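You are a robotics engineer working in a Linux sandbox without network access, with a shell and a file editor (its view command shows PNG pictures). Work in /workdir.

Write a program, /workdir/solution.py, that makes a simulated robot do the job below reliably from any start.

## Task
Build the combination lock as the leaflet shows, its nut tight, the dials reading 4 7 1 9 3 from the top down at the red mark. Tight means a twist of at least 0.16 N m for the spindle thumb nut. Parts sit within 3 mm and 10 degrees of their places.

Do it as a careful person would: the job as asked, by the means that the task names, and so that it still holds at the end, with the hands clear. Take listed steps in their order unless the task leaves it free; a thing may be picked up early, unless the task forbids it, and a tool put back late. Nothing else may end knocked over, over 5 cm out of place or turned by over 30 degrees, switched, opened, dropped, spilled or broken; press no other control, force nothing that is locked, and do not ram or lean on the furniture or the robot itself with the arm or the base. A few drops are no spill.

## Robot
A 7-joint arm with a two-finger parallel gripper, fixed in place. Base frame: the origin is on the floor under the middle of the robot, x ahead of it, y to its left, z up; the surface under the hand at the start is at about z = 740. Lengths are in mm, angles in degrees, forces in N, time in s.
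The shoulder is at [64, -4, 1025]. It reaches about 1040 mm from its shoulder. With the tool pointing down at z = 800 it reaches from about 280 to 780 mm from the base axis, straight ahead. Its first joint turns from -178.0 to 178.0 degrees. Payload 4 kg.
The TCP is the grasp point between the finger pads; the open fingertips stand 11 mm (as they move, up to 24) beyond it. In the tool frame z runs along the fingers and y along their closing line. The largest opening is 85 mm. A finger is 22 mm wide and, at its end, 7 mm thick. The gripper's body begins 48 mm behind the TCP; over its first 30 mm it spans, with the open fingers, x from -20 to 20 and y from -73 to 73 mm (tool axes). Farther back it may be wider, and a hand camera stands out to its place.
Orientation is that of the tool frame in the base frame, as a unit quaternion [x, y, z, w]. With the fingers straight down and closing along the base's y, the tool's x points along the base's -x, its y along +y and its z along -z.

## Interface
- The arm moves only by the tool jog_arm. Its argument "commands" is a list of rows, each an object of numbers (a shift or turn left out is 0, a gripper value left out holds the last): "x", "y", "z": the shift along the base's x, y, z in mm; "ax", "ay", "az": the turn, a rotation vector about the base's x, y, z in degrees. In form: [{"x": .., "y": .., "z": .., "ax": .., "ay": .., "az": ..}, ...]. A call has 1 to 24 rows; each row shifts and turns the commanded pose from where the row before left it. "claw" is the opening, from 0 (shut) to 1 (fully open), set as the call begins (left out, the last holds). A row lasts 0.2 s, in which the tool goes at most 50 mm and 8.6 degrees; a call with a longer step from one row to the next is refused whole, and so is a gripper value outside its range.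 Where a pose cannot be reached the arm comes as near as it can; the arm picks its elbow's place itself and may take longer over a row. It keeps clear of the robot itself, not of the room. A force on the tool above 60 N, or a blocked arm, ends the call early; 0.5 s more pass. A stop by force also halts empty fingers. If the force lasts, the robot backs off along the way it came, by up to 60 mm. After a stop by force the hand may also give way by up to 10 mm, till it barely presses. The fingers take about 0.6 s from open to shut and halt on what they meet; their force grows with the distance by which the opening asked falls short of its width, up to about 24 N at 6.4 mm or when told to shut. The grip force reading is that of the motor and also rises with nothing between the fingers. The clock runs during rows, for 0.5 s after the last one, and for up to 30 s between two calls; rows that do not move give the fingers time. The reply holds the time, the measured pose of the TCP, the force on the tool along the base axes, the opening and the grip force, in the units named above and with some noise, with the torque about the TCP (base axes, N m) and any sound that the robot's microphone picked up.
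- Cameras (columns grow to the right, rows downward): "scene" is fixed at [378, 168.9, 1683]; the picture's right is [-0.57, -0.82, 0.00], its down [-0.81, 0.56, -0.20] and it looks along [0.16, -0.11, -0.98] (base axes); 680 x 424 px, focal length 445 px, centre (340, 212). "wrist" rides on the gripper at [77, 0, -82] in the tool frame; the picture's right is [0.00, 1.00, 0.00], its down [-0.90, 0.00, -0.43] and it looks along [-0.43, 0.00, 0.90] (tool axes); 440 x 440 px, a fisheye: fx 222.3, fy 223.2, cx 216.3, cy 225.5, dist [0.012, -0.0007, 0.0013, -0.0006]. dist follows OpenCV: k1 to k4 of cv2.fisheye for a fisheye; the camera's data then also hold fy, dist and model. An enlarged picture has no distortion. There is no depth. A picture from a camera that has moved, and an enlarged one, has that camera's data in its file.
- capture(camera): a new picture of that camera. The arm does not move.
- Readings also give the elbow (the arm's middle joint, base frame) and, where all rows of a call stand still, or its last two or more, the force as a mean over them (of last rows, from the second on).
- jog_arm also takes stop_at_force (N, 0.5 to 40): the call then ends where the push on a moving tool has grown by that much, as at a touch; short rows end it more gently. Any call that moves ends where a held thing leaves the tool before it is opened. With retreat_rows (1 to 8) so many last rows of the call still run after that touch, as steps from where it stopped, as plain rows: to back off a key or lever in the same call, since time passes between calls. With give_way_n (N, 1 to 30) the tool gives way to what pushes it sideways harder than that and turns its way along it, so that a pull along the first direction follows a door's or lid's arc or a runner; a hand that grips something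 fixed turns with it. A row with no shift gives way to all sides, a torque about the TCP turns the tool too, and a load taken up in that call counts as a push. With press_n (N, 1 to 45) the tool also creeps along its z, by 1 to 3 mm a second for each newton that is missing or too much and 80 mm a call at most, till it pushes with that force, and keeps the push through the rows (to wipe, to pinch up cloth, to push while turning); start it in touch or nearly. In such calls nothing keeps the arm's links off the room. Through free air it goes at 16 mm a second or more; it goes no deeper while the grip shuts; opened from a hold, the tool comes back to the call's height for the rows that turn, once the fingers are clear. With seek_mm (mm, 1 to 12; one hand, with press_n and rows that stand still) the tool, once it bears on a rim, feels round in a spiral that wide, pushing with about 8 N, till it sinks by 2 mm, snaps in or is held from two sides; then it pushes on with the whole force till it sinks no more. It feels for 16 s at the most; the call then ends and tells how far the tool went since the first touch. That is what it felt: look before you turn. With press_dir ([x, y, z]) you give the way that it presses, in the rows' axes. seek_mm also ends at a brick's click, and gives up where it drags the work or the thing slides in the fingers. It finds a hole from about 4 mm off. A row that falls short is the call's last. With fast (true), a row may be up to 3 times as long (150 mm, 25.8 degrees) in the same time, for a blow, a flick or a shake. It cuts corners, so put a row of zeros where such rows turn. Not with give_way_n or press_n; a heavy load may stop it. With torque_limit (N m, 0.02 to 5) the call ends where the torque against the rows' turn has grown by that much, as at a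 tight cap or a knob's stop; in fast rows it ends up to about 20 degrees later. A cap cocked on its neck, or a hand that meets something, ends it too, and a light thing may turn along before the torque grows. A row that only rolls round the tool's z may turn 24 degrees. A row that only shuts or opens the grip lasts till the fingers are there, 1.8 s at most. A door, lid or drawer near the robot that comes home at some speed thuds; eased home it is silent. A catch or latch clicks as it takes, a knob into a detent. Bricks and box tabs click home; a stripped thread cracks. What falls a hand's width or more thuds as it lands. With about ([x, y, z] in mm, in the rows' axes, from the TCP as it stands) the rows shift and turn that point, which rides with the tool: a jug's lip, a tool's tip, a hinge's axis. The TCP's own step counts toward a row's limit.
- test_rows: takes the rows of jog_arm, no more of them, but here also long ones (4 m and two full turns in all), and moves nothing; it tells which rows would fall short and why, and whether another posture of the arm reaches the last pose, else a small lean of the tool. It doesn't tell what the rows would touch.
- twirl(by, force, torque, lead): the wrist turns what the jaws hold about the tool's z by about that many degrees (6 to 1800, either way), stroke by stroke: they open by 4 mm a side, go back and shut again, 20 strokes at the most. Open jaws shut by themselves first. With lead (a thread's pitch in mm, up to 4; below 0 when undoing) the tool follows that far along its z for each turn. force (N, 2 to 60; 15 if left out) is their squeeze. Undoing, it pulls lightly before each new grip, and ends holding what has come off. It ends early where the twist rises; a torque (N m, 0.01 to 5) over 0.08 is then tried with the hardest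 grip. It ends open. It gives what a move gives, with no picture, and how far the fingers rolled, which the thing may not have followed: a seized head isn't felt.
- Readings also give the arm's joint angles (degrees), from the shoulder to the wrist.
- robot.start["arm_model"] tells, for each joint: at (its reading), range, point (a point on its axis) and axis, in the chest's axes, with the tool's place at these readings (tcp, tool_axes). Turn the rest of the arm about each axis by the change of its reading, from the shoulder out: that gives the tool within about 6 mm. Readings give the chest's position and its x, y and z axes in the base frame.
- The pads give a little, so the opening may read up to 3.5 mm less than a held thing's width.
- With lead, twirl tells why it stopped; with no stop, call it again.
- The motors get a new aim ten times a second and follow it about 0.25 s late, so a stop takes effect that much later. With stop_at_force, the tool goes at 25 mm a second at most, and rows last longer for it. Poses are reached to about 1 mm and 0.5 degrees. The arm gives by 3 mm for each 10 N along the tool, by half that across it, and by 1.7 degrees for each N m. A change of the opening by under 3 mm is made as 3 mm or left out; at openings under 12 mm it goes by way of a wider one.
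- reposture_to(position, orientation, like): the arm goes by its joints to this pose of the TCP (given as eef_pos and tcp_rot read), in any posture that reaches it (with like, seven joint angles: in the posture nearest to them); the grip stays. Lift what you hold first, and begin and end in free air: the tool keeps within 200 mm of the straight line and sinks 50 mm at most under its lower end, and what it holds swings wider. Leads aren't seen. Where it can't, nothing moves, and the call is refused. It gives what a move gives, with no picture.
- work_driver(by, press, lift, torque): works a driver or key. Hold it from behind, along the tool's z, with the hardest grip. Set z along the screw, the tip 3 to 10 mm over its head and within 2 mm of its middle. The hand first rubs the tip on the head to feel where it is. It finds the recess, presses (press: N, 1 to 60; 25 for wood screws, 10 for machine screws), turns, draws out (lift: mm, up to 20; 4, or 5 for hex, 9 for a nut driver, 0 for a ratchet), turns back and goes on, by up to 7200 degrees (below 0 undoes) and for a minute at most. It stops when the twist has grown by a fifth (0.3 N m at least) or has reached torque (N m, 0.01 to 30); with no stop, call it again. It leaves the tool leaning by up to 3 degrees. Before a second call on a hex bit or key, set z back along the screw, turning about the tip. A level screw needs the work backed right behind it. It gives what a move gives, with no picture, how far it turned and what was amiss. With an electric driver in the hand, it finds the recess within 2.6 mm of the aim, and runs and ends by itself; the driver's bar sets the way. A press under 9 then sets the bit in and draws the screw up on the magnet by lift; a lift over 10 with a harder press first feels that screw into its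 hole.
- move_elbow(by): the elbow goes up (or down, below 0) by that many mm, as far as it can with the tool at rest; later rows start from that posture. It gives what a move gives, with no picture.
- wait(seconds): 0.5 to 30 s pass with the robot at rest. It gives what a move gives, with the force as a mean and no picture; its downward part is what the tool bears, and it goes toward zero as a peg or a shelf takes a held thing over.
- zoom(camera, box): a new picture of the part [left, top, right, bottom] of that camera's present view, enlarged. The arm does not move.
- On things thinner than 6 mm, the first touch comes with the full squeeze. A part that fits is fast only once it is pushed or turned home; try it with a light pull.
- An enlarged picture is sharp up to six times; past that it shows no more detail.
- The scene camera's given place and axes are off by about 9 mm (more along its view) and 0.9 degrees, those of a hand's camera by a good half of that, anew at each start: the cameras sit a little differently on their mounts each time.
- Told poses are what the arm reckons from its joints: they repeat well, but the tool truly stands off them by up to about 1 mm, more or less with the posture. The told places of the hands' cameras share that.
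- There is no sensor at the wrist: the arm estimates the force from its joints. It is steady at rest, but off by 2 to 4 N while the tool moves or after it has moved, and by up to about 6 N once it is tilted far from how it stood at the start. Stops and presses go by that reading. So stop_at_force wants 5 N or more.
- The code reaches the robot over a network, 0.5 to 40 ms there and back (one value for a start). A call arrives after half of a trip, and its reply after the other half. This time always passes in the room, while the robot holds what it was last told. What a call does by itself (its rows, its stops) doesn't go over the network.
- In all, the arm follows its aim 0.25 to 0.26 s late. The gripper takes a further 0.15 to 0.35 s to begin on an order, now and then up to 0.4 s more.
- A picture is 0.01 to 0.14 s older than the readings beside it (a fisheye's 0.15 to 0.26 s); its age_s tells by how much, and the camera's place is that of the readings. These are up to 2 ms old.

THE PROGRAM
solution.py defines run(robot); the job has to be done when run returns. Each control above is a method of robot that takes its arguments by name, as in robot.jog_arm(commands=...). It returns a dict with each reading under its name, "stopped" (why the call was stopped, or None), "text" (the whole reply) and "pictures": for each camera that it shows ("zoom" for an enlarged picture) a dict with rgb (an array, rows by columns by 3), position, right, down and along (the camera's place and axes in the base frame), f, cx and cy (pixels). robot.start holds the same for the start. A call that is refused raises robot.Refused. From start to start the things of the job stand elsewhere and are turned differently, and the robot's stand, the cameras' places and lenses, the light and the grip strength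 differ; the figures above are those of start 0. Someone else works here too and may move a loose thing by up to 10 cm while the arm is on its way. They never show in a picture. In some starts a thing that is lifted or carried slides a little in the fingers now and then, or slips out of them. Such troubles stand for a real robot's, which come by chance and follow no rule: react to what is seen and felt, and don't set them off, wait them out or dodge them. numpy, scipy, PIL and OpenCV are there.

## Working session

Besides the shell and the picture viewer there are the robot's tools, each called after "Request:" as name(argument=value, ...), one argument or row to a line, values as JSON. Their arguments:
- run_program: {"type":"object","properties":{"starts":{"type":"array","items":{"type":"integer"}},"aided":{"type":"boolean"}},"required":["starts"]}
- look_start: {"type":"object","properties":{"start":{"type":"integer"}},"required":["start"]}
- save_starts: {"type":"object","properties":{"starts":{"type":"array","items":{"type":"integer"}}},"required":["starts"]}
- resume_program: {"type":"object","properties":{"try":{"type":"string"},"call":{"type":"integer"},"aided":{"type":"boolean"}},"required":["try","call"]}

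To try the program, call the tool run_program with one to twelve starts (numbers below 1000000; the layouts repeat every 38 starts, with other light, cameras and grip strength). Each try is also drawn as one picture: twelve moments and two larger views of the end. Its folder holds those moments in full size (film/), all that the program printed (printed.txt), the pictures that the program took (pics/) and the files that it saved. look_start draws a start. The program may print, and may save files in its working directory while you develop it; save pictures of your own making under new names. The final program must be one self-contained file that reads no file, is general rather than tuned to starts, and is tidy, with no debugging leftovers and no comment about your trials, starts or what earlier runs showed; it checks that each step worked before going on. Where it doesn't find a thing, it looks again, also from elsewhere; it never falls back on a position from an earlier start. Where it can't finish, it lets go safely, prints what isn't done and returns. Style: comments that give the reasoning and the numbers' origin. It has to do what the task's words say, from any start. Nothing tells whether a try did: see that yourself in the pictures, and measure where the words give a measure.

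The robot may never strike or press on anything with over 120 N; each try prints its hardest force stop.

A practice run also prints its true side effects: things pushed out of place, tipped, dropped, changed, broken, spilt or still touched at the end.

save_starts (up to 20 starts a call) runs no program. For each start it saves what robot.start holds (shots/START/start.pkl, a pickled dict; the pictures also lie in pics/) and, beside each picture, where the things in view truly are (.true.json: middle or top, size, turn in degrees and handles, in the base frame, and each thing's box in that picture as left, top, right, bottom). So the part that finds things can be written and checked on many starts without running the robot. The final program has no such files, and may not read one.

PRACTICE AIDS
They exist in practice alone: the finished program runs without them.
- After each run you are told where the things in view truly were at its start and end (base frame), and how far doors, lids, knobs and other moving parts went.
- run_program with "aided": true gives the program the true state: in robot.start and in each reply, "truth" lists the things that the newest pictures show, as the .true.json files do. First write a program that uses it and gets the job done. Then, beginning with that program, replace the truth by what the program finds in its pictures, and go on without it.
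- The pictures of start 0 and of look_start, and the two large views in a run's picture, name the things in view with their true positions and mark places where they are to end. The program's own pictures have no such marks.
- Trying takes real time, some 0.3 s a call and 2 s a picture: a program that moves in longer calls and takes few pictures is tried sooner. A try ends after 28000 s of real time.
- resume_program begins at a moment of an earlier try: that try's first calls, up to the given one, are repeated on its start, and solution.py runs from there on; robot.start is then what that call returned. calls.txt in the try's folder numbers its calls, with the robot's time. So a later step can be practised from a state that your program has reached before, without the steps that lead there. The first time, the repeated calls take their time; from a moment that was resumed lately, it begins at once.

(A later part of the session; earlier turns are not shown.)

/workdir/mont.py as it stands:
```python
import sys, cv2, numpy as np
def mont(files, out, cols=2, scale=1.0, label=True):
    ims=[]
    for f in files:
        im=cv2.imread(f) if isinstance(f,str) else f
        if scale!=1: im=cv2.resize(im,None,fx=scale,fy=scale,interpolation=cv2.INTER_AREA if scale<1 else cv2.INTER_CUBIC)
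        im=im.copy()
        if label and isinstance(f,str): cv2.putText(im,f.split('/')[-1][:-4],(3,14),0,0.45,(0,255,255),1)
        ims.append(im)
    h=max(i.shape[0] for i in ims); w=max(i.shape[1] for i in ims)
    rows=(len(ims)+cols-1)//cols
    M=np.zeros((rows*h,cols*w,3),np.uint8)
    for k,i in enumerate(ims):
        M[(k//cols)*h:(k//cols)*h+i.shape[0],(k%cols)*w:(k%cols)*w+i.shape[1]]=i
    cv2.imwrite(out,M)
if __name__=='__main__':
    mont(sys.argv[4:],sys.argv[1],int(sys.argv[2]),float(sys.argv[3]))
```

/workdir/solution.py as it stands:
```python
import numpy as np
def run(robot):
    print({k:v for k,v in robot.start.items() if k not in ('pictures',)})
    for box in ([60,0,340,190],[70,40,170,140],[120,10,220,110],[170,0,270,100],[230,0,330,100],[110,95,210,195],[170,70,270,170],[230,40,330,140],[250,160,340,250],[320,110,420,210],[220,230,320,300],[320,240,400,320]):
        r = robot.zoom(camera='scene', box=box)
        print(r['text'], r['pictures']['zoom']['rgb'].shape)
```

View /tmp/a.png

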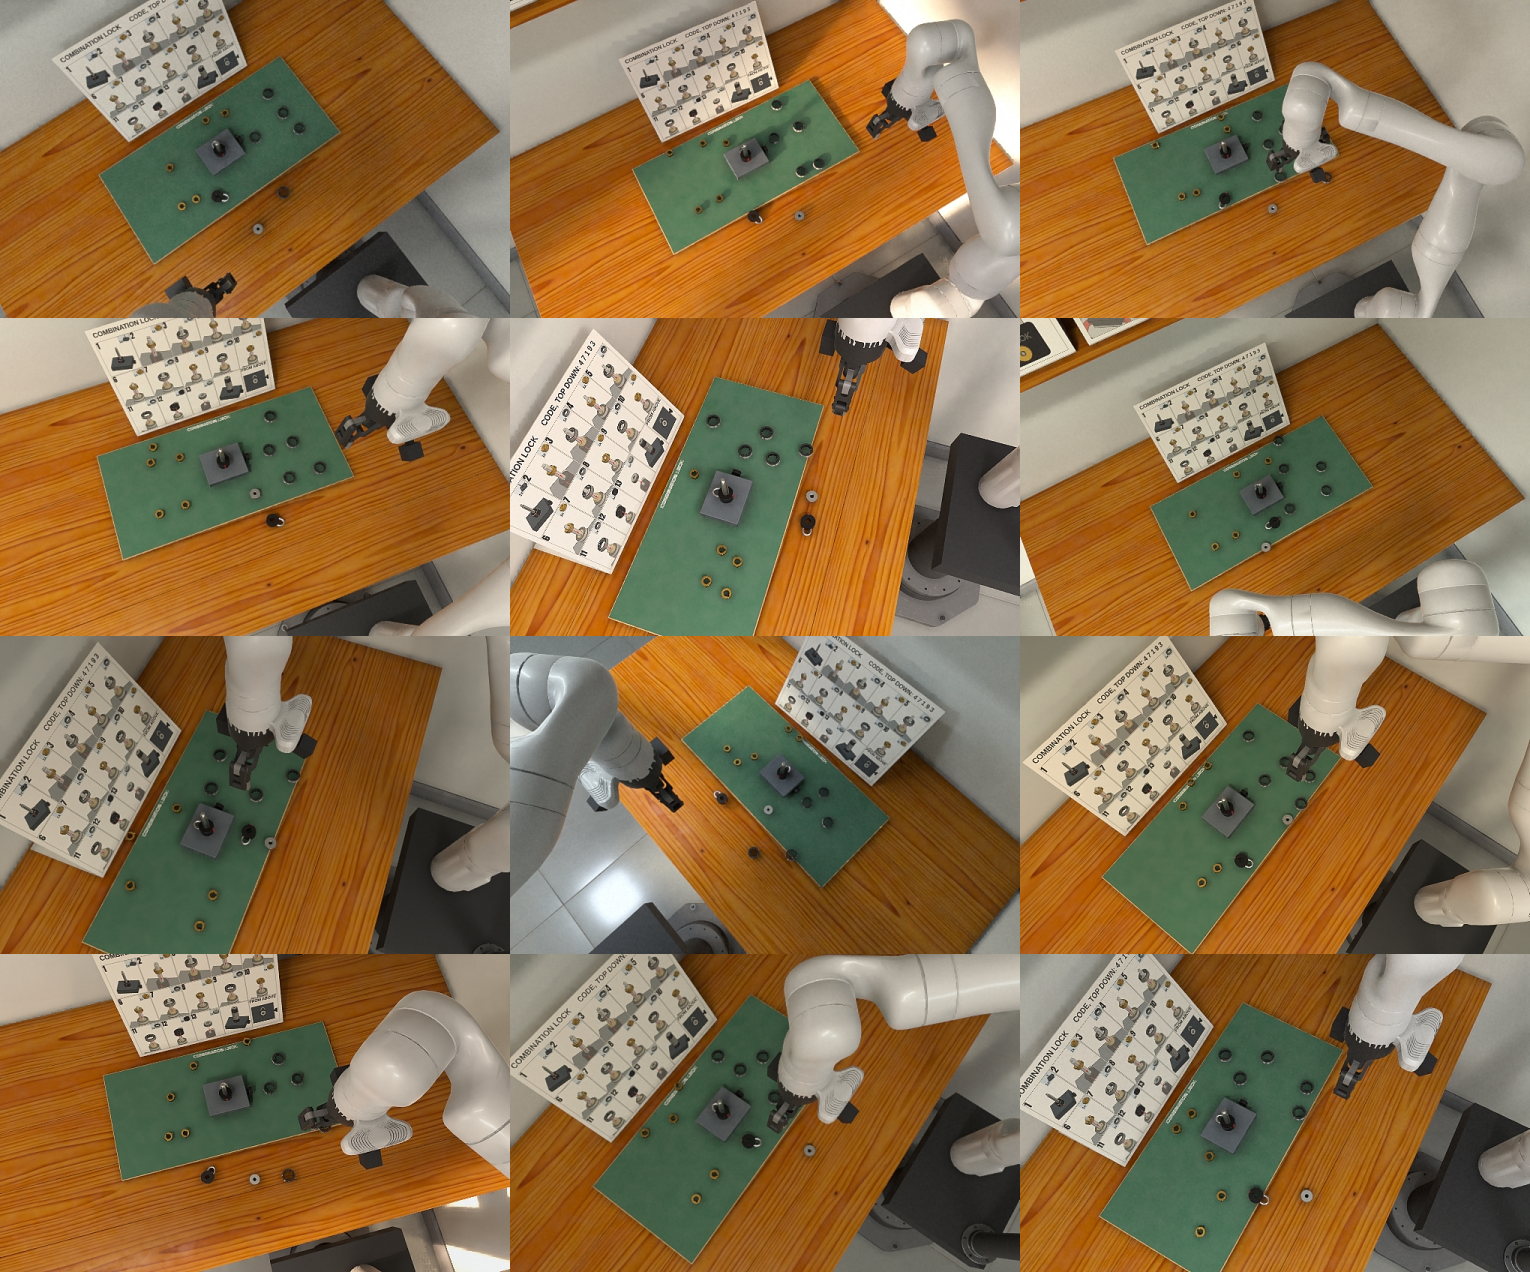

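View /tmp/b.png

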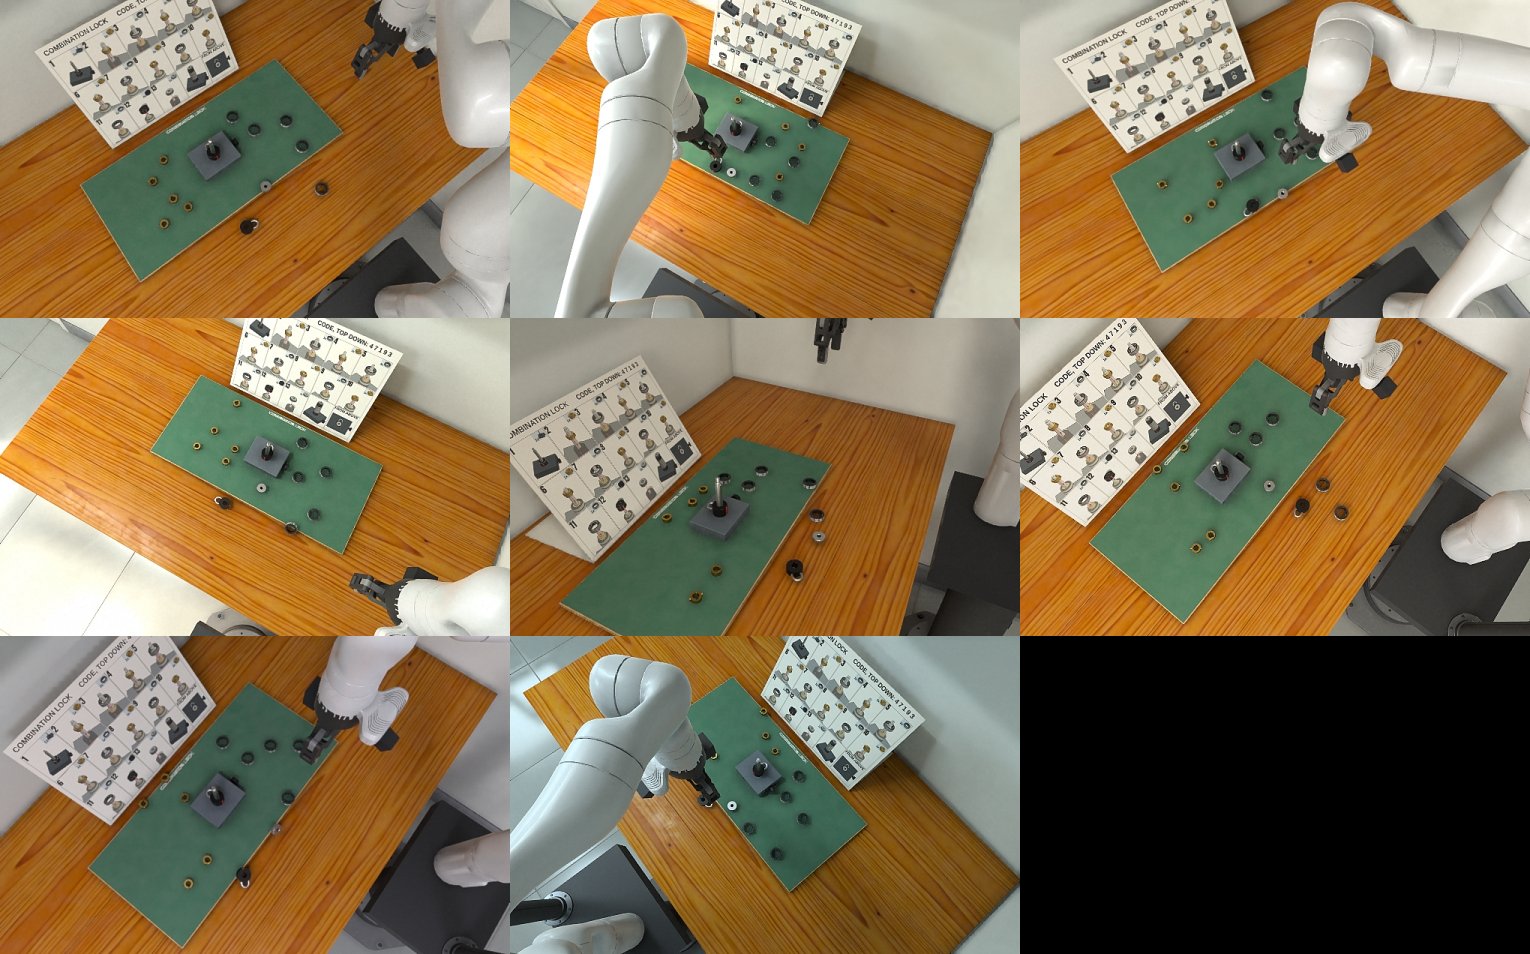

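```bash
cd /workdir; python3 - <<'EOF'
import json,pickle,cv2
import numpy as np
for s in range(20):
    st=pickle.load(open(f'shots/{s}/start.pkl','rb'))
    t=json.load(open(f'shots/{s}/pics/000_scene.true.json'))['things']+json.load(open(f'shots/{s}/pics/000_wrist.true.json'))['things']
    d={}
    for x in t: d[(x['name'],tuple(x['centre']))]=x
    sp=[x for x in d.values() if x['name']=='lock spindle']
    print(s, st['tcp_rot'], st['joint angles'], sp[0]['centre'] if sp else None)
    print('    ', ' '.join(f"{x['name'].split()[-1][:3]}({x['centre'][0]:.0f},{x['centre'][1]:.0f},{x['centre'][2]:.0f}{',t%d'%x['tilt'] if x['tilt'] else ''})" for x in sorted(d.values(),key=lambda x:x['name'])))
    for x in d.values():
        if 'leaf' in x['name']: print(x)
EOF
```

```text
0 [-0.001, 1.0, 0.0, 0.001] [49.0, 16.8, -0.4, 92.4, 0.2, 70.7, 130.6] [610.0, 112.0, 811.0]
     boa(610,120,745) cor(540,250,756) cor(546,293,756) cor(701,44,756) cor(657,262,756) cor(715,102,756) col(506,191,758) spi(610,112,811) dia(416,40,745) dia(538,-106,756) dia(591,14,756) dia(604,-96,756) dia(678,-95,756) nut(375,157,746)
1 [0.0, 1.0, 0.0, -0.001] [-2.6, 12.3, 18.4, 85.4, -3.9, 83.0, -159.0] None
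     cor(590,300,756) cor(590,370,756) cor(739,199,756) cor(774,263,756) cor(797,366,756) col(487,235,749,t21) dia(542,44,756) dia(537,-15,756) dia(680,60,756) dia(676,-27,756) dia(777,-6,756) nut(428,120,746)
2 [0.0, 1.0, 0.0, 0.0] [-41.7, 39.4, -92.4, 85.0, 39.5, 95.3, 133.0] [660.0, 162.0, 811.0]
     boa(660,170,745) cor(590,300,756) cor(598,344,756) cor(788,357,756) cor(740,133,756) cor(788,133,756) col(530,237,758) spi(660,162,811) dia(526,51,756) dia(464,-78,745) dia(638,36,756) dia(660,-30,756) dia(743,25,756) nut(447,115,746)
3 [0.001, 1.0, 0.0, 0.001] [121.7, -44.9, 78.8, 90.5, 44.4, 97.5, 139.9] [610.0, 212.0, 811.0]
     boa(610,220,745) cor(540,350,756) cor(540,420,756) cor(685,404,756) cor(727,386,756) cor(673,326,756) col(420,144,747) spi(610,212,811) dia(516,68,756) dia(514,-20,756) dia(610,90,756) dia(610,20,756) dia(705,50,756) nut(505,170,757)
4 [0.001, 1.0, 0.0, 0.001] [-30.4, 26.6, -65.8, 80.6, 24.2, 87.9, 146.1] [660.0, 212.0, 811.0]
     boa(660,220,745) cor(590,350,756) cor(590,420,756) cor(755,184,756) cor(631,336,756) cor(639,409,756) col(467,223,747) spi(660,212,811) dia(590,90,756) dia(520,43,756) dia(660,90,756) dia(626,26,756) dia(763,34,756) nut(476,152,746)
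5 [0.0, 1.0, 0.001, 0.001] [60.7, 16.7, -3.3, 83.4, 1.0, 79.9, 116.1] None
     cor(540,300,756) cor(540,370,756) cor(702,94,756) cor(713,204,756) cor(665,384,756) col(515,187,758) dia(529,116,756) dia(523,-14,756) dia(654,64,756) dia(600,-43,756) dia(750,28,756) nut(461,240,757)
6 [-0.001, 1.0, 0.0, 0.0] [-28.9, 34.8, -65.4, 77.8, 31.3, 86.7, 146.1] [610.0, 112.0, 811.0]
     boa(610,120,745) lea(888,95,873) cor(540,250,756) cor(540,320,756) cor(778,194,745,t180) cor(718,298,756) cor(704,93,756) col(521,95,758) spi(610,112,811) dia(540,-10,756) dia(474,-92,756) dia(649,14,756) dia(610,-80,756) dia(667,-80,756) nut(464,94,757)
{'name': 'combination lock leaflet', 'centre': [888.0, 95.0, 873.0], 'size': [420.0, 193.0, 265.0], 'yaw': -89.0, 'tilt': 0, 'foot_top_z': [740.0, 1005.0], 'box': [107, 286, 329, 417]}
7 [0.0, 1.0, 0.0, 0.0] [32.6, 22.2, -9.1, 69.2, 3.4, 88.8, 138.9] [710.0, 212.0, 811.0]
     cor(640,350,756) cor(647,408,756) cor(693,328,756) cor(839,323,756) cor(843,275,756) col(526,305,747) spi(710,212,811) dia(486,108,745) dia(563,26,756,t2) dia(709,107,756) dia(710,20,756) dia(768,94,756) nut(605,170,757)
8 [0.0, 1.0, 0.0, 0.0] [-48.5, 38.0, -91.3, 83.9, 38.2, 95.6, 141.3] [610.0, 112.0, 811.0]
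     boa(610,120,745) cor(540,250,756) cor(548,300,756) cor(747,115,756) cor(742,50,756) cor(718,179,756) col(496,197,758) spi(610,112,811) dia(471,-15,756) dia(498,-94,756) dia(589,-10,756) dia(576,-88,756) dia(709,-92,756) nut(473,44,757)
9 [0.0, 1.0, 0.0, 0.001] [-49.3, 27.0, -85.5, 85.3, 27.0, 92.0, 145.4] [610.0, 212.0, 811.0]
     boa(610,220,745) cor(540,350,756) cor(542,395,756) cor(719,288,756) cor(647,368,756) cor(751,127,756) col(419,314,747) spi(610,212,811) dia(364,113,745) dia(465,-14,756,t1) dia(604,100,756) dia(610,20,756) dia(680,55,756) nut(376,202,746)
10 [0.0, 1.0, 0.0, 0.0] [6.7, 24.6, -34.4, 83.2, 14.0, 76.6, 138.0] [610.0, 262.0, 811.0]
     boa(610,270,745) cor(540,400,756) cor(540,470,756) cor(749,276,756) cor(706,350,756) cor(739,418,756) col(513,284,758) spi(610,262,811) dia(534,159,756) dia(517,56,756) dia(649,149,756) dia(622,86,756) dia(718,152,756) nut(387,220,746)
11 [0.0, 1.0, 0.0, 0.0] [-29.7, 24.5, -67.0, 85.1, 22.5, 85.3, 142.7] [660.0, 212.0, 811.0]
     boa(660,220,745) cor(591,369,756) cor(591,458,756) cor(663,305,756) cor(767,286,756) cor(756,236,756) col(514,331,758) spi(660,212,811) dia(530,109,756) dia(544,41,756) dia(701,99,756) dia(670,15,756) dia(767,62,756) nut(423,276,746)
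12 [0.0, 1.0, 0.0, 0.0] [-7.4, 28.7, 36.0, 80.2, -16.9, 76.4, -136.1] [610.0, 112.0, 811.0]
     cor(540,250,756) cor(540,320,756) cor(580,268,756) cor(683,232,756) cor(650,285,756) col(411,155,747) spi(610,112,811) dia(376,-50,745) dia(495,-82,756) dia(610,-10,756) dia(579,-95,756) dia(677,14,756) nut(465,64,757)
13 [0.0, 1.0, 0.0, 0.0] [5.8, 20.3, -30.0, 80.0, 10.1, 82.4, 144.5] [610.0, 212.0, 811.0]
     boa(610,220,745) cor(547,38,756) cor(540,420,756) cor(663,20,756) cor(712,272,756) cor(700,95,756) col(496,223,758) spi(610,212,811) dia(504,98,756) dia(494,19,756) dia(636,113,756) dia(610,20,756) dia(752,23,756) nut(492,170,757)
14 [0.0, 1.0, 0.0, 0.001] [129.2, -41.5, 87.2, 96.2, 41.5, 87.2, 134.6] [610.0, 112.0, 811.0]
     boa(610,120,745) cor(540,250,756) cor(540,320,756) cor(657,333,756) cor(687,162,756) cor(575,206,756) col(474,171,758) spi(610,112,811) dia(512,-53,756) dia(528,-111,756) dia(610,-10,756) dia(610,-80,756) dia(732,-47,756) nut(461,80,757)
15 [0.0, 1.0, 0.002, -0.001] [34.8, 9.2, 55.9, 92.5, -7.8, 82.4, -158.3] None
     cor(590,370,756) cor(590,470,756) cor(637,366,756) cor(659,450,756) cor(772,436,756) col(480,320,747) dia(507,110,755,t46) dia(573,70,756) dia(651,159,756) dia(704,94,756) dia(754,196,756) nut(568,238,757)
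16 [0.0, 1.0, 0.0, 0.0] [-39.2, 31.2, -65.0, 82.2, 28.1, 84.2, 154.7] [610.0, 312.0, 811.0]
     cor(540,450,756) cor(540,520,756) cor(700,254,756) cor(697,304,756) cor(717,374,756) col(404,375,747) spi(610,312,811) dia(425,201,745) dia(480,112,756) dia(610,190,756) dia(610,120,756) dia(679,191,756) nut(395,268,746)
17 [0.0, 1.0, 0.0, 0.001] [-45.7, 43.6, -95.7, 88.3, 43.6, 95.1, 132.8] [610.0, 212.0, 811.0]
     boa(610,220,745) cor(540,350,756) cor(547,394,756) cor(752,305,756) cor(687,312,756) cor(739,220,756) col(411,166,747) spi(610,212,811) dia(404,83,745) dia(327,114,745) dia(610,90,756) dia(610,20,756) dia(671,98,756) nut(505,170,757)
18 [-0.001, 1.0, 0.0, 0.0] [-34.7, 23.5, -64.1, 86.9, 21.2, 82.9, 149.9] [610.0, 212.0, 811.0]
     boa(610,220,745) cor(540,350,756) cor(540,420,756) cor(755,339,756) cor(683,264,756) cor(757,254,756) col(443,331,750,t26) spi(610,212,811) dia(476,108,756) dia(536,-25,756) dia(622,84,756) dia(596,20,756) dia(702,88,756) nut(453,189,753,t53)
19 [-0.001, 1.0, 0.0, -0.002] [-26.5, 24.9, -63.0, 90.8, 22.5, 78.3, 141.0] [610.0, 112.0, 811.0]
     boa(610,120,745) cor(540,250,756) cor(540,320,756) cor(694,144,756) cor(705,202,756) cor(753,271,756,t2) col(435,153,747) spi(610,112,811) dia(483,10,756) dia(498,-96,756) dia(627,13,756) dia(623,-69,756) dia(698,38,756) nut(487,90,757)
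```

```bash
cd /workdir; cat > lib0.py <<'EOF'
import numpy as np, cv2, pickle
from scipy.spatial.transform import Rotation as Rot
DOWN=np.array([[-1.,0,0],[0,1,0],[0,0,-1]])
def Rz(a): return Rot.from_euler('z',a,degrees=True).as_matrix()
def Ry(a): return Rot.from_euler('y',a,degrees=True).as_matrix()
def Rx(a): return Rot.from_euler('x',a,degrees=True).as_matrix()
class A:
    def __init__(s,robot):
        s.r=robot; s.last=robot.start; s.log=[]
    @property
    def p(s): return np.array(s.last['eef_pos'],float)
    @property
    def R(s): return Rot.from_quat(s.last['tcp_rot']).as_matrix()
    def call(s,name,**k):
        s.last=getattr(s.r,name)(**k); return s.last
    def rows(s,p,R=None,step=45,astep=8):
        R=s.R if R is None else R
        d=np.array(p,float)-s.p; w=Rot.from_matrix(R@s.R.T).as_rotvec(degrees=True)
        n=int(max(1,np.ceil(np.linalg.norm(d)/step),np.ceil(np.linalg.norm(w)/astep)))
        return [dict(zip(('x','y','z','ax','ay','az'),map(float,np.r_[d,w]/n))) for _ in range(n)]
    def go(s,p,R=None,step=45,astep=8,**k):
        rows=s.rows(p,R,step,astep)
        while rows:
            s.call('jog_arm',commands=rows[:24],**k); rows=rows[24:]
            if s.last['stopped']: break
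        print('go',np.round(p,1),'->',s.last['eef_pos'],s.last['tcp_rot'],s.last['contact_force'],s.last['grip_width'],s.last['stopped'],list(s.last.get('pictures',{})))
        return s.last
    def proj(s,P):
        R=s.R; c=s.p+R@np.array([77,0,-82.])
        M=np.array([[0,1,0],[-0.9019,0,-0.432],[-0.432,0,0.9019]])@R.T
        v=M@(np.array(P)-c); r=np.hypot(v[0],v[1]); th=np.arctan2(r,v[2])
        return np.array([216.3+222.3*th*v[0]/r,225.5+223.2*th*v[1]/r]),np.linalg.norm(v)
    def look(s,P,half):
        u,d=s.proj(P); h=222*half/d
        z=s.r.zoom(camera='wrist',box=[float(u[0]-h),float(u[1]-h),float(u[0]+h),float(u[1]+h)])
        pic=z['pictures']['zoom']
        print('zoom',z['text'],pic['rgb'].shape,{k:v for k,v in pic.items() if k!='rgb'})
        return pic
EOF
cat > mk.sh <<'EOF'
#!/bin/bash
cat lib0.py $1 > solution.py
EOF
chmod +x mk.sh
cat > e1.py <<'EOF'
def run(robot):
    a=A(robot)
    S=np.array([610,112,0.])
    a.go([500,112,950],DOWN)
    print(a.last['text']); print(a.last.keys())
    a.go(S+[0,0,900],DOWN)
    robot.capture(camera='wrist')
    a.look(S+[0,0,860],20)
    a.look(S+[0,0,825],50)
    a.go(S+[-50,0,850],DOWN)
    a.look(S+[0,0,858],20)
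    a.look(S+[0,0,800],30)
    a.go(S+[-30,0,920],DOWN)
    a.go(S+[70,0,900],DOWN)
    a.look(S+[0,0,865],20)
    a.go(S+[0,-50,900],Rz(90)@DOWN)
    a.look(S+[0,0,858],20)
    a.look(S+[0,0,825],50)
    a.go([540,250,900],DOWN)
    for P in ([540,250,756],[538,-106,756],[506,191,758],[375,157,746]):
        P=np.array(P,float)
        a.go([P[0],P[1],920],DOWN)
        a.go(P+[0,0,35],DOWN)
        a.look(P,28)
        a.go([P[0],P[1],920],DOWN)
EOF
./mk.sh e1.py
```

```text
(no output)
```

Request:
run_program(
  starts=[0],
)

```text
start 0: the program ran to its end; ended at 34 s after 31 calls; force stops 0; side effects: none; picture: runs/003_start0/film.png
truly, at the start (base frame, mm): dial core middle [540.0, 250.0, 756.0], turned -70.0 degrees; number dial middle [416.0, 40.0, 745.0], turned -109.0 degrees; dial core middle [546.0, 293.0, 756.0], turned -26.0 degrees; number dial middle [538.0, -106.0, 756.0], turned -70.0 degrees; dial core middle [701.0, 44.0, 756.0], turned -136.0 degrees; number dial middle [591.0, 14.0, 756.0], turned 74.0 degrees; dial core middle [657.0, 262.0, 756.0], turned -67.0 degrees; number dial middle [604.0, -96.0, 756.0], turned -65.0 degrees; dial core middle [715.0, 102.0, 756.0], turned 114.0 degrees; number dial middle [678.0, -95.0, 756.0], turned 152.0 degrees; end collar middle [506.0, 191.0, 758.0], turned 135.0 degrees; spindle thumb nut middle [375.0, 157.0, 746.0], turned -4.0 degrees; lock spindle middle [610.0, 112.0, 811.0], turned -90.0 degrees; combination lock board middle [610.0, 120.0, 745.0], turned -90.0 degrees
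truly, at the end (base frame, mm): dial core middle [540.0, 250.0, 756.0], turned -70.0 degrees; number dial middle [416.0, 40.0, 745.0], turned -109.0 degrees; dial core middle [546.0, 293.0, 756.0], turned -26.0 degrees; number dial middle [538.0, -106.0, 756.0], turned -70.0 degrees; dial core middle [701.0, 44.0, 756.0], turned -136.0 degrees; number dial middle [591.0, 14.0, 756.0], turned 74.0 degrees; dial core middle [657.0, 262.0, 756.0], turned -67.0 degrees; number dial middle [604.0, -96.0, 756.0], turned -65.0 degrees; dial core middle [715.0, 102.0, 756.0], turned 114.0 degrees; number dial middle [678.0, -95.0, 756.0], turned 152.0 degrees; end collar middle [506.0, 191.0, 758.0], turned 135.0 degrees; spindle thumb nut middle [375.0, 157.0, 746.0], turned -4.0 degrees; lock spindle middle [610.0, 112.0, 811.0], turned -90.0 degrees; combination lock board middle [610.0, 120.0, 745.0], turned -90.0 degrees
98.6] [-0.004, 1.0, -0.002, 0.0] [1.4, 0.0, 1.4] 85.1 None []
go [540. 250. 920.] -> [539.4, 251.0, 919.5] [0.002, 1.0, 0.002, -0.003] [0.2, -1.2, 1.1] 85.1 None []
go [540. 250. 791.] -> [540.0, 250.0, 791.8] [0.001, 1.0, -0.002, 0.0] [0.4, 0.6, 1.8] 85.1 None []
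zoom 4.74 times; it has an f, cx and cy of its own (440, 440, 3) {'position': array([462.3, 250. , 873. ]), 'right': array([ 0.0016,  1.    , -0.0026]), 'down': array([ 9.028e-01, -3.000e-04,  4.301e-01]), 'along': array([ 0.4301, -0.003 , -0.9028]), 'f': 1054.2, 'cx': 218.6, 'cy': 72.1, 'age_s': 0.184}
go [540. 250. 920.] -> [540.4, 250.0, 920.7] [0.001, 1.0, 0.0, 0.002] [0.6, 0.1, -0.8] 85.1 None []
go [ 538. -106.  920.] -> [538.3, -105.4, 918.9] [0.0, 1.0, 0.003, 0.0] [0.5, -0.7, 0.7] 85.1 None []
go [ 538. -106.  791.] -> [538.1, -106.2, 792.3] [0.0, 1.0, -0.001, 0.001] [0.8, -0.1, 0.6] 85.1 None []
zoom 4.76 times; it has an f, cx and cy of its own (440, 440, 3) {'position': array([ 460.4, -106.7,  873.5]), 'right': array([-2.e-04,  1.e+00,  2.e-04]), 'down': array([9.015e-01, 1.000e-04, 4.327e-01]), 'along': array([ 4.327e-01,  3.000e-04, -9.015e-01]), 'f': 1057.1, 'cx': 217.4, 'cy': 75.1, 'age_s': 0.162}
go [ 538. -106.  920.] -> [538.0, -106.9, 918.8] [0.0, 1.0, -0.001, 0.001] [2.3, -0.6, 0.4] 85.1 None []
go [506. 191. 920.] -> [504.8, 191.6, 920.6] [-0.003, 1.0, -0.002, -0.002] [1.9, -0.7, 0.6] 85.1 None []
go [506. 191. 793.] -> [506.9, 190.5, 793.3] [0.002, 1.0, 0.004, -0.001] [1.8, 1.0, 0.1] 85.1 None []
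zoom 4.72 times; it has an f, cx and cy of its own (440, 440, 3) {'position': array([429.4, 189.8, 875.1]), 'right': array([0.0039, 1.    , 0.0079]), 'down': array([ 0.9032, -0.0069,  0.4293]), 'along': array([ 0.4293,  0.0054, -0.9032]), 'f': 1048.4, 'cx': 218.0, 'cy': 76.0, 'age_s': 0.159}
go [506. 191. 920.] -> [506.4, 191.5, 919.4] [0.001, 1.0, 0.0, -0.001] [1.6, -0.1, 1.5] 85.1 None []
go [375. 157. 920.] -> [374.4, 157.4, 920.2] [-0.003, 1.0, 0.0, 0.0] [4.1, -1.3, -1.9] 85.1 None []
go [375. 157. 781.] -> [375.3, 157.7, 781.6] [0.001, 1.0, -0.001, 0.004] [0.8, -0.1, 0.5] 85.1 None []
zoom 4.72 times; it has an f, cx and cy of its own (440, 440, 3) {'position': array([296.9, 157.4, 862.4]), 'right': array([ 2.7e-03,  1.0e+00, -5.0e-04]), 'down': array([ 0.8993, -0.0022,  0.4373]), 'along': array([ 0.4373, -0.0016, -0.8993]), 'f': 1049.8, 'cx': 224.9, 'cy': 75.7, 'age_s': 0.184}
go [375. 157. 920.] -> [374.7, 156.5, 920.7] [0.001, 1.0, -0.001, 0.0] [1.3, -0.2, 0.1] 85.1 None []
```

```bash
cd /workdir; head -32 runs/003_start0/printed.txt | cut -c1-250 | grep -v ^zoom; ls runs/003_start0/pics/*.png;  python3 mont.py /tmp/a.png 4 1 $(ls runs/003_start0/pics/*.png | tail -n +3)
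```

```text
go [500 112 950] -> [499.7, 112.2, 950.0] [-0.001, 1.0, 0.0, 0.0] [1.0, -0.9, -0.7] 85.1 None []
clock: 2.7
eef_pos: [499.7, 112.2, 950.0]
tcp_rot: [-0.001, 1.0, 0.0, 0.0]
contact_force: [1.0, -0.9, -0.7]
torque: [0.05, 0.34, -0.1]
grip_width: 85.1
grip_force: 0.0
joint angles: [18.8, 24.6, 6.7, 93.5, -3.1, 62.1, 168.8]
elbow: [228.0, 52.0, 1407.0]
joints allow a turn about the tool's z of: [360.0, -70.0]
chest position: [0.1, 0.0, 1024.9]
chest axes: [[1.0, 0.0, 0.0], [0.0, 1.0, 0.0], [0.0, 0.0, 1.0]]
dict_keys(['stopped', 'text', 'clock', 'eef_pos', 'tcp_rot', 'contact_force', 'torque', 'grip_width', 'grip_force', 'joint angles', 'elbow', "joints allow a turn about the tool's z of", 'chest position', 'chest axes', 'pictures'])
go [610. 112. 900.] -> [609.6, 112.2, 899.6] [-0.001, 1.0, -0.001, -0.003] [-0.3, -1.1, 1.3] 85.1 None []
go [560. 112. 850.] -> [561.1, 111.0, 849.7] [0.004, 1.0, 0.001, 0.004] [3.3, 0.0, 1.7] 85.1 None []
go [580. 112. 920.] -> [579.7, 112.4, 921.0] [-0.001, 1.0, 0.0, -0.001] [0.9, 0.8, -0.5] 85.1 None []
go [680. 112. 900.] -> [680.3, 112.0, 900.5] [-0.001, 1.0, 0.0, -0.001] [1.2, -1.5, 1.1] 85.1 None []
go [610.  62. 900.] -> [644.6, 86.3, 900.4] [-0.376, 0.927, 0.001, 0.001] [0.9, -0.1, 1.8] 85.1 None []
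go [540 250 900] -> [540.6, 250.1, 898.6] [-0.004, 1.0, -0.002, 0.0] [1.4, 0.0, 1.4] 85.1 None []
go [540. 250. 920.] -> [539.4, 251.0, 919.5] [0.002, 1.0, 0.002, -0.003] [0.2, -1.2, 1.1] 85.1 None []
go [540. 250. 791.] -> [540.0, 250.0, 791.8] [0.001, 1.0, -0.002, 0.0] [0.4, 0.6, 1.8] 85.1 None []
go [540. 250. 920.] -> [540.4, 250.0, 920.7] [0.001, 1.0, 0.0, 0.002] [0.6, 0.1, -0.8] 85.1 None []
go [ 538. -106.  920.] -> [538.3, -105.4, 918.9] [0.0, 1.0, 0.003, 0.0] [0.5, -0.7, 0.7] 85.1 None []
runs/003_start0/pics/000_scene.png
runs/003_start0/pics/000_wrist.png
runs/003_start0/pics/003_wrist.png
runs/003_start0/pics/004_zoom.png
runs/003_start0/pics/005_zoom.png
runs/003_start0/pics/008_zoom.png
runs/003_start0/pics/009_zoom.png
runs/003_start0/pics/012_zoom.png
runs/003_start0/pics/015_zoom.png
runs/003_start0/pics/016_zoom.png
runs/003_start0/pics/021_zoom.png
runs/003_start0/pics/026_zoom.png
runs/003_start0/pics/031_zoom.png
runs/003_start0/pics/036_zoom.png
```

View /tmp/a.png

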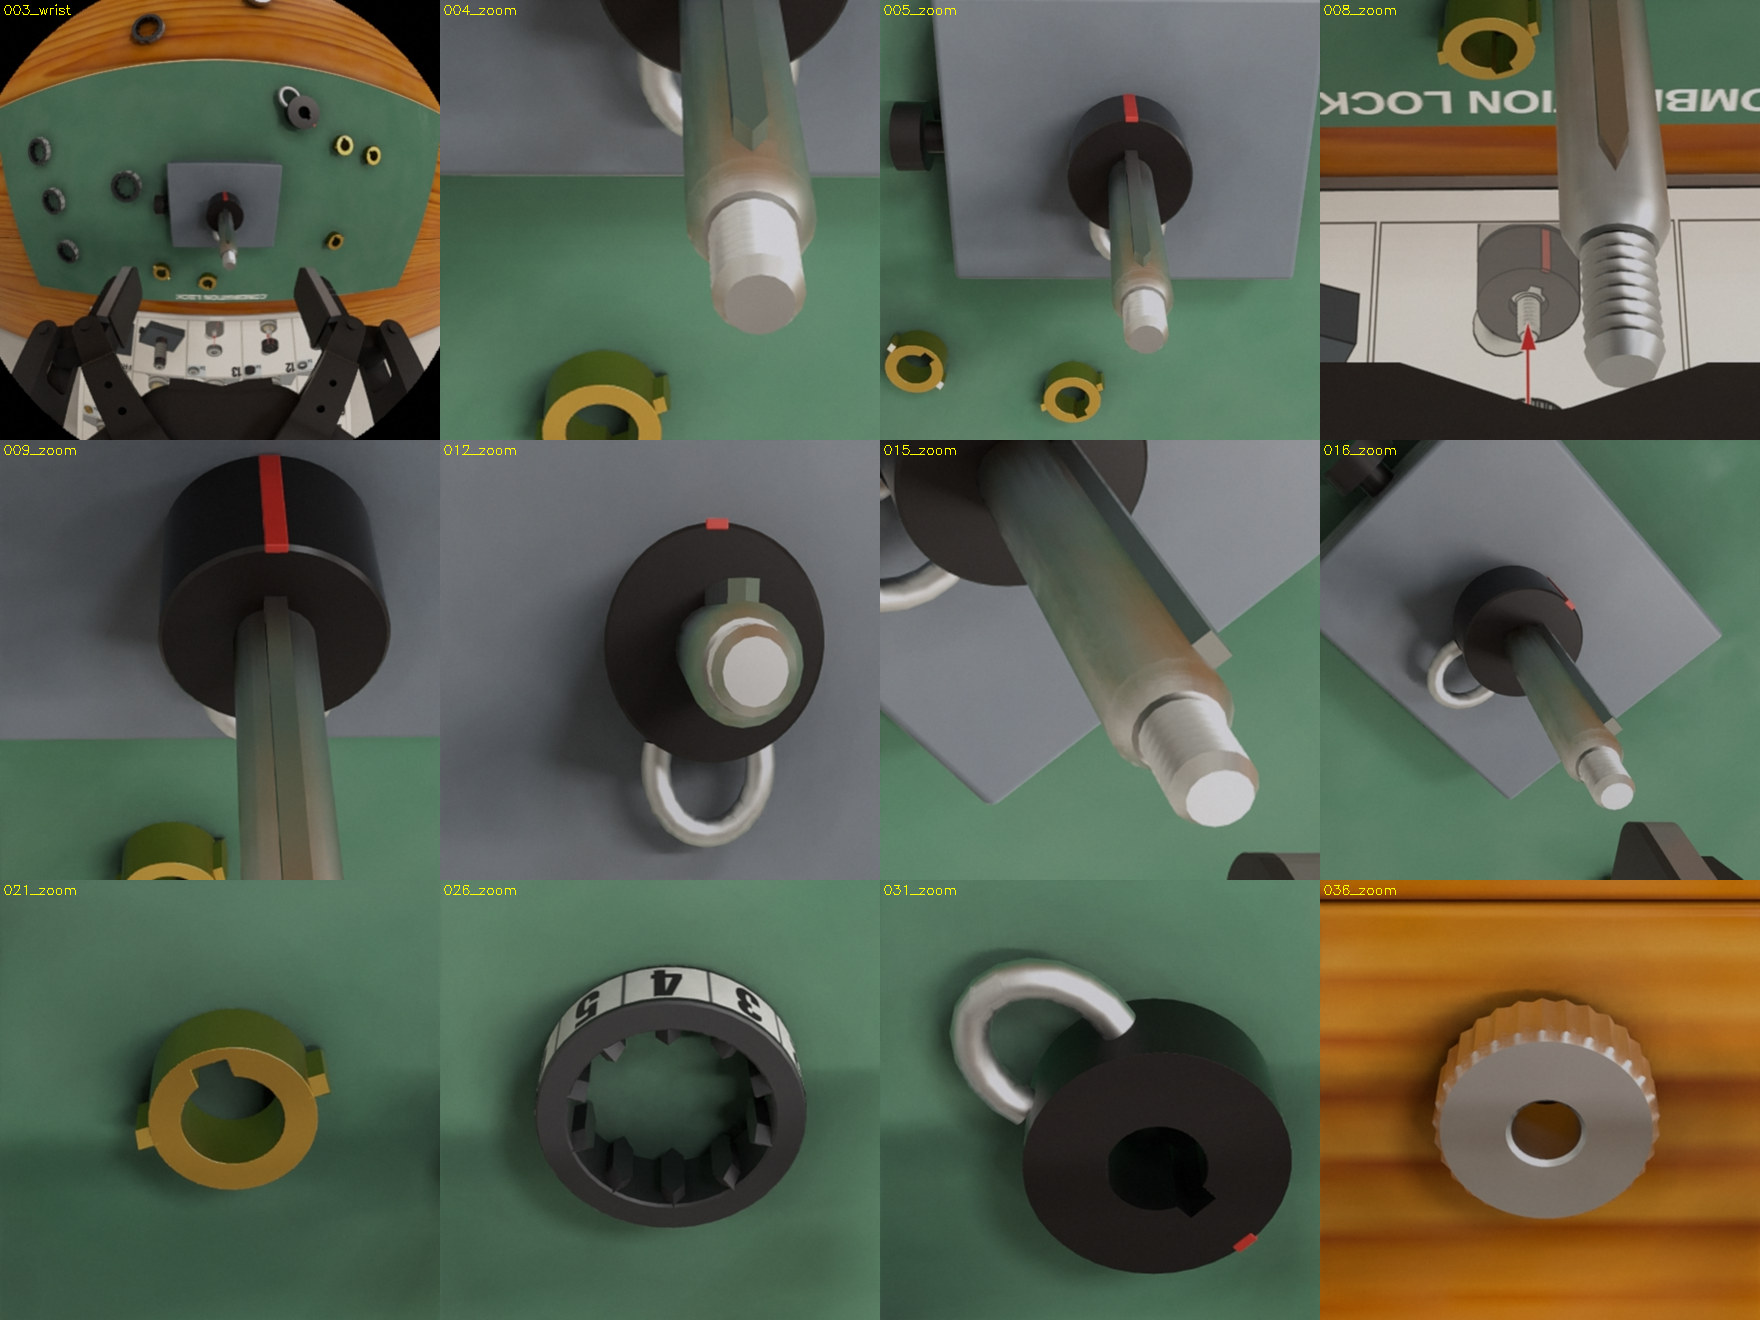

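```bash
cd /workdir; cat > e2.py <<'EOF'
def run(robot):
    a=A(robot)
    S=np.array([610,112,0.])
    def st(t): print(t,a.last['clock'],a.last['eef_pos'],np.round(Rot.from_matrix(a.R@DOWN.T).as_rotvec(degrees=True),2),a.last['contact_force'],a.last['grip_width'],a.last['grip_force'],a.last['stopped'])
    a.go([600,350,900],DOWN); st('go')
    for i in range(2): a.call('wait',seconds=0.5); st('wait')
    for i in range(2): a.call('jog_arm',commands=[{}]); st('zero')
    for i in range(4): a.call('jog_arm',commands=a.rows([600,350,900],DOWN)); st('corr')
    for i in range(4): a.call('jog_arm',commands=[{'x':0.3}]); st('x.3')
    for i in range(4): a.call('jog_arm',commands=[{'z':-2}]); st('z-2')
    for i in range(2): a.call('jog_arm',commands=[{'z':-2}]*10); st('z-20')
    for i in range(2): a.call('jog_arm',commands=[{'z':2}]*10+[{}]*3); st('z+20')
    for c in (1,0.7,0.55,0.45,0.38,0.33,0.25,0.12,0):
        a.go([600,370,785],DOWN,claw=c); a.call('wait',seconds=1); st('claw')
        robot.capture(camera='wrist')
        a.call('jog_arm',commands=[{'z':-1.5}]*20,stop_at_force=6); st('touch')
        a.call('wait',seconds=0.5); st('wait')
    a.go([600,370,900],DOWN)
    r=robot.test_rows(commands=[{'x':240}]); print(r)
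    r=robot.test_rows(commands=[{'az':90}]); print(r)
    r=robot.test_rows(commands=[{'az':-90}]); print(r)
EOF
sed -i "s/^        print('go'/        if 0: print('go'/; s/^        print('zoom'/        if 0: print('zoom'/" lib0.py; ./mk.sh e2.py
```

```text
(no output)
```

Request:
run_program(
  starts=[0],
)

```text
start 0: the program ran to its end; ended at 89 s after 70 calls; force stops 0; side effects: none; picture: runs/004_start0/film.png
truly, at the start (base frame, mm): dial core middle [540.0, 250.0, 756.0], turned -70.0 degrees; number dial middle [416.0, 40.0, 745.0], turned -109.0 degrees; dial core middle [546.0, 293.0, 756.0], turned -26.0 degrees; number dial middle [538.0, -106.0, 756.0], turned -70.0 degrees; dial core middle [701.0, 44.0, 756.0], turned -136.0 degrees; number dial middle [591.0, 14.0, 756.0], turned 74.0 degrees; dial core middle [657.0, 262.0, 756.0], turned -67.0 degrees; number dial middle [604.0, -96.0, 756.0], turned -65.0 degrees; dial core middle [715.0, 102.0, 756.0], turned 114.0 degrees; number dial middle [678.0, -95.0, 756.0], turned 152.0 degrees; end collar middle [506.0, 191.0, 758.0], turned 135.0 degrees; spindle thumb nut middle [375.0, 157.0, 746.0], turned -4.0 degrees; lock spindle middle [610.0, 112.0, 811.0], turned -90.0 degrees; combination lock board middle [610.0, 120.0, 745.0], turned -90.0 degrees
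truly, at the end (base frame, mm): dial core middle [540.0, 250.0, 756.0], turned -70.0 degrees; number dial middle [416.0, 40.0, 745.0], turned -109.0 degrees; dial core middle [546.0, 293.0, 756.0], turned -26.0 degrees; number dial middle [538.0, -106.0, 756.0], turned -70.0 degrees; dial core middle [701.0, 44.0, 756.0], turned -136.0 degrees; number dial middle [591.0, 14.0, 756.0], turned 74.0 degrees; dial core middle [657.0, 262.0, 756.0], turned -67.0 degrees; number dial middle [604.0, -96.0, 756.0], turned -65.0 degrees; dial core middle [715.0, 102.0, 756.0], turned 114.0 degrees; number dial middle [678.0, -95.0, 756.0], turned 152.0 degrees; end collar middle [506.0, 191.0, 758.0], turned 135.0 degrees; spindle thumb nut middle [375.0, 157.0, 746.0], turned -4.0 degrees; lock spindle middle [610.0, 112.0, 811.0], turned -90.0 degrees; combination lock board middle [610.0, 120.0, 745.0], turned -90.0 degrees; combination lock leaflet middle [890.0, 111.0, 873.0], turned -90.0 degrees
e, as far along as the tool got
wait 61.0 [600.4, 369.6, 774.1] [0.   0.   0.11] [1.9, -1.2, 0.5] 32.3 0.1 None
claw 63.7 [598.6, 370.2, 784.7] [0.   0.   0.11] [2.3, -1.1, 2.4] 28.4 0.0 None
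touch 66.4 [599.5, 370.4, 774.2] [-0.11  0.    0.11] [1.2, -1.2, 3.0] 28.4 0.1 stopped in row 11: the force on the tool changed by as much as was asked; the commanded pose now lies on the row's line, as far along as the tool got
wait 67.4 [599.5, 370.4, 774.2] [0.   0.   0.11] [1.4, -0.9, 2.2] 28.4 0.0 None
claw 70.1 [600.2, 369.1, 784.7] [0.   0.   0.11] [1.7, -1.6, -0.4] 21.6 0.0 None
touch 72.5 [600.2, 369.3, 774.8] [0.   0.   0.11] [1.4, -0.7, 3.5] 21.6 0.1 stopped in row 9: the force on the tool changed by as much as was asked; the commanded pose now lies on the row's line, as far along as the tool got
wait 73.5 [600.4, 369.4, 774.8] [0.   0.   0.11] [1.8, -0.4, 2.8] 21.6 0.1 None
claw 76.2 [599.0, 370.3, 784.8] [ 0.    0.   -0.34] [0.8, -0.7, 0.1] 10.3 0.0 None
touch 78.8 [599.3, 370.3, 774.8] [ 0.    0.   -0.34] [1.5, -1.4, 3.3] 10.8 0.1 stopped in row 10: the force on the tool changed by as much as was asked; the commanded pose now lies on the row's line, as far along as the tool got
wait 79.8 [599.5, 370.5, 774.8] [ 0.    0.   -0.34] [2.1, -1.0, 2.5] 10.3 0.1 None
claw 83.2 [600.2, 369.2, 785.5] [0.   0.   0.11] [2.4, 0.4, 0.5] 0.0 20.0 None
touch 86.0 [600.6, 369.8, 774.4] [0.   0.   0.11] [0.8, -0.2, 2.8] 0.0 19.5 stopped in row 11: the force on the tool changed by as much as was asked; the commanded pose now lies on the row's line, as far along as the tool got
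wait 87.0 [600.9, 370.1, 774.4] [0.   0.   0.11] [1.4, 0.1, 2.2] 0.0 19.6 None
{'stopped': None, 'text': 'would fall short: row 1 (row 1: joint 4 at its end (1 is at the shoulder); short by 169.0 mm and 0.0 degrees; no clear posture reaches the last pose from here)', 'would fall short': 'row 1 (row 1: joint 4 at its end (1 is at the shoulder); short by 169.0 mm and 0.0 degrees; no clear posture reaches the last pose from here)', 'pictures': {}}
{'stopped': None, 'text': 'would fall short: row 1 (row 1: joint 7 at its end (1 is at the shoulder); short by 0.0 mm and 33.0 degrees; another posture of the arm reaches the last pose)', 'would fall short': 'row 1 (row 1: joint 7 at its end (1 is at the shoulder); short by 0.0 mm and 33.0 degrees; another posture of the arm reaches the last pose)', 'pictures': {}}
{'stopped': None, 'text': 'every row is in reach', 'every row is in reach': '', 'pictures': {}}
```

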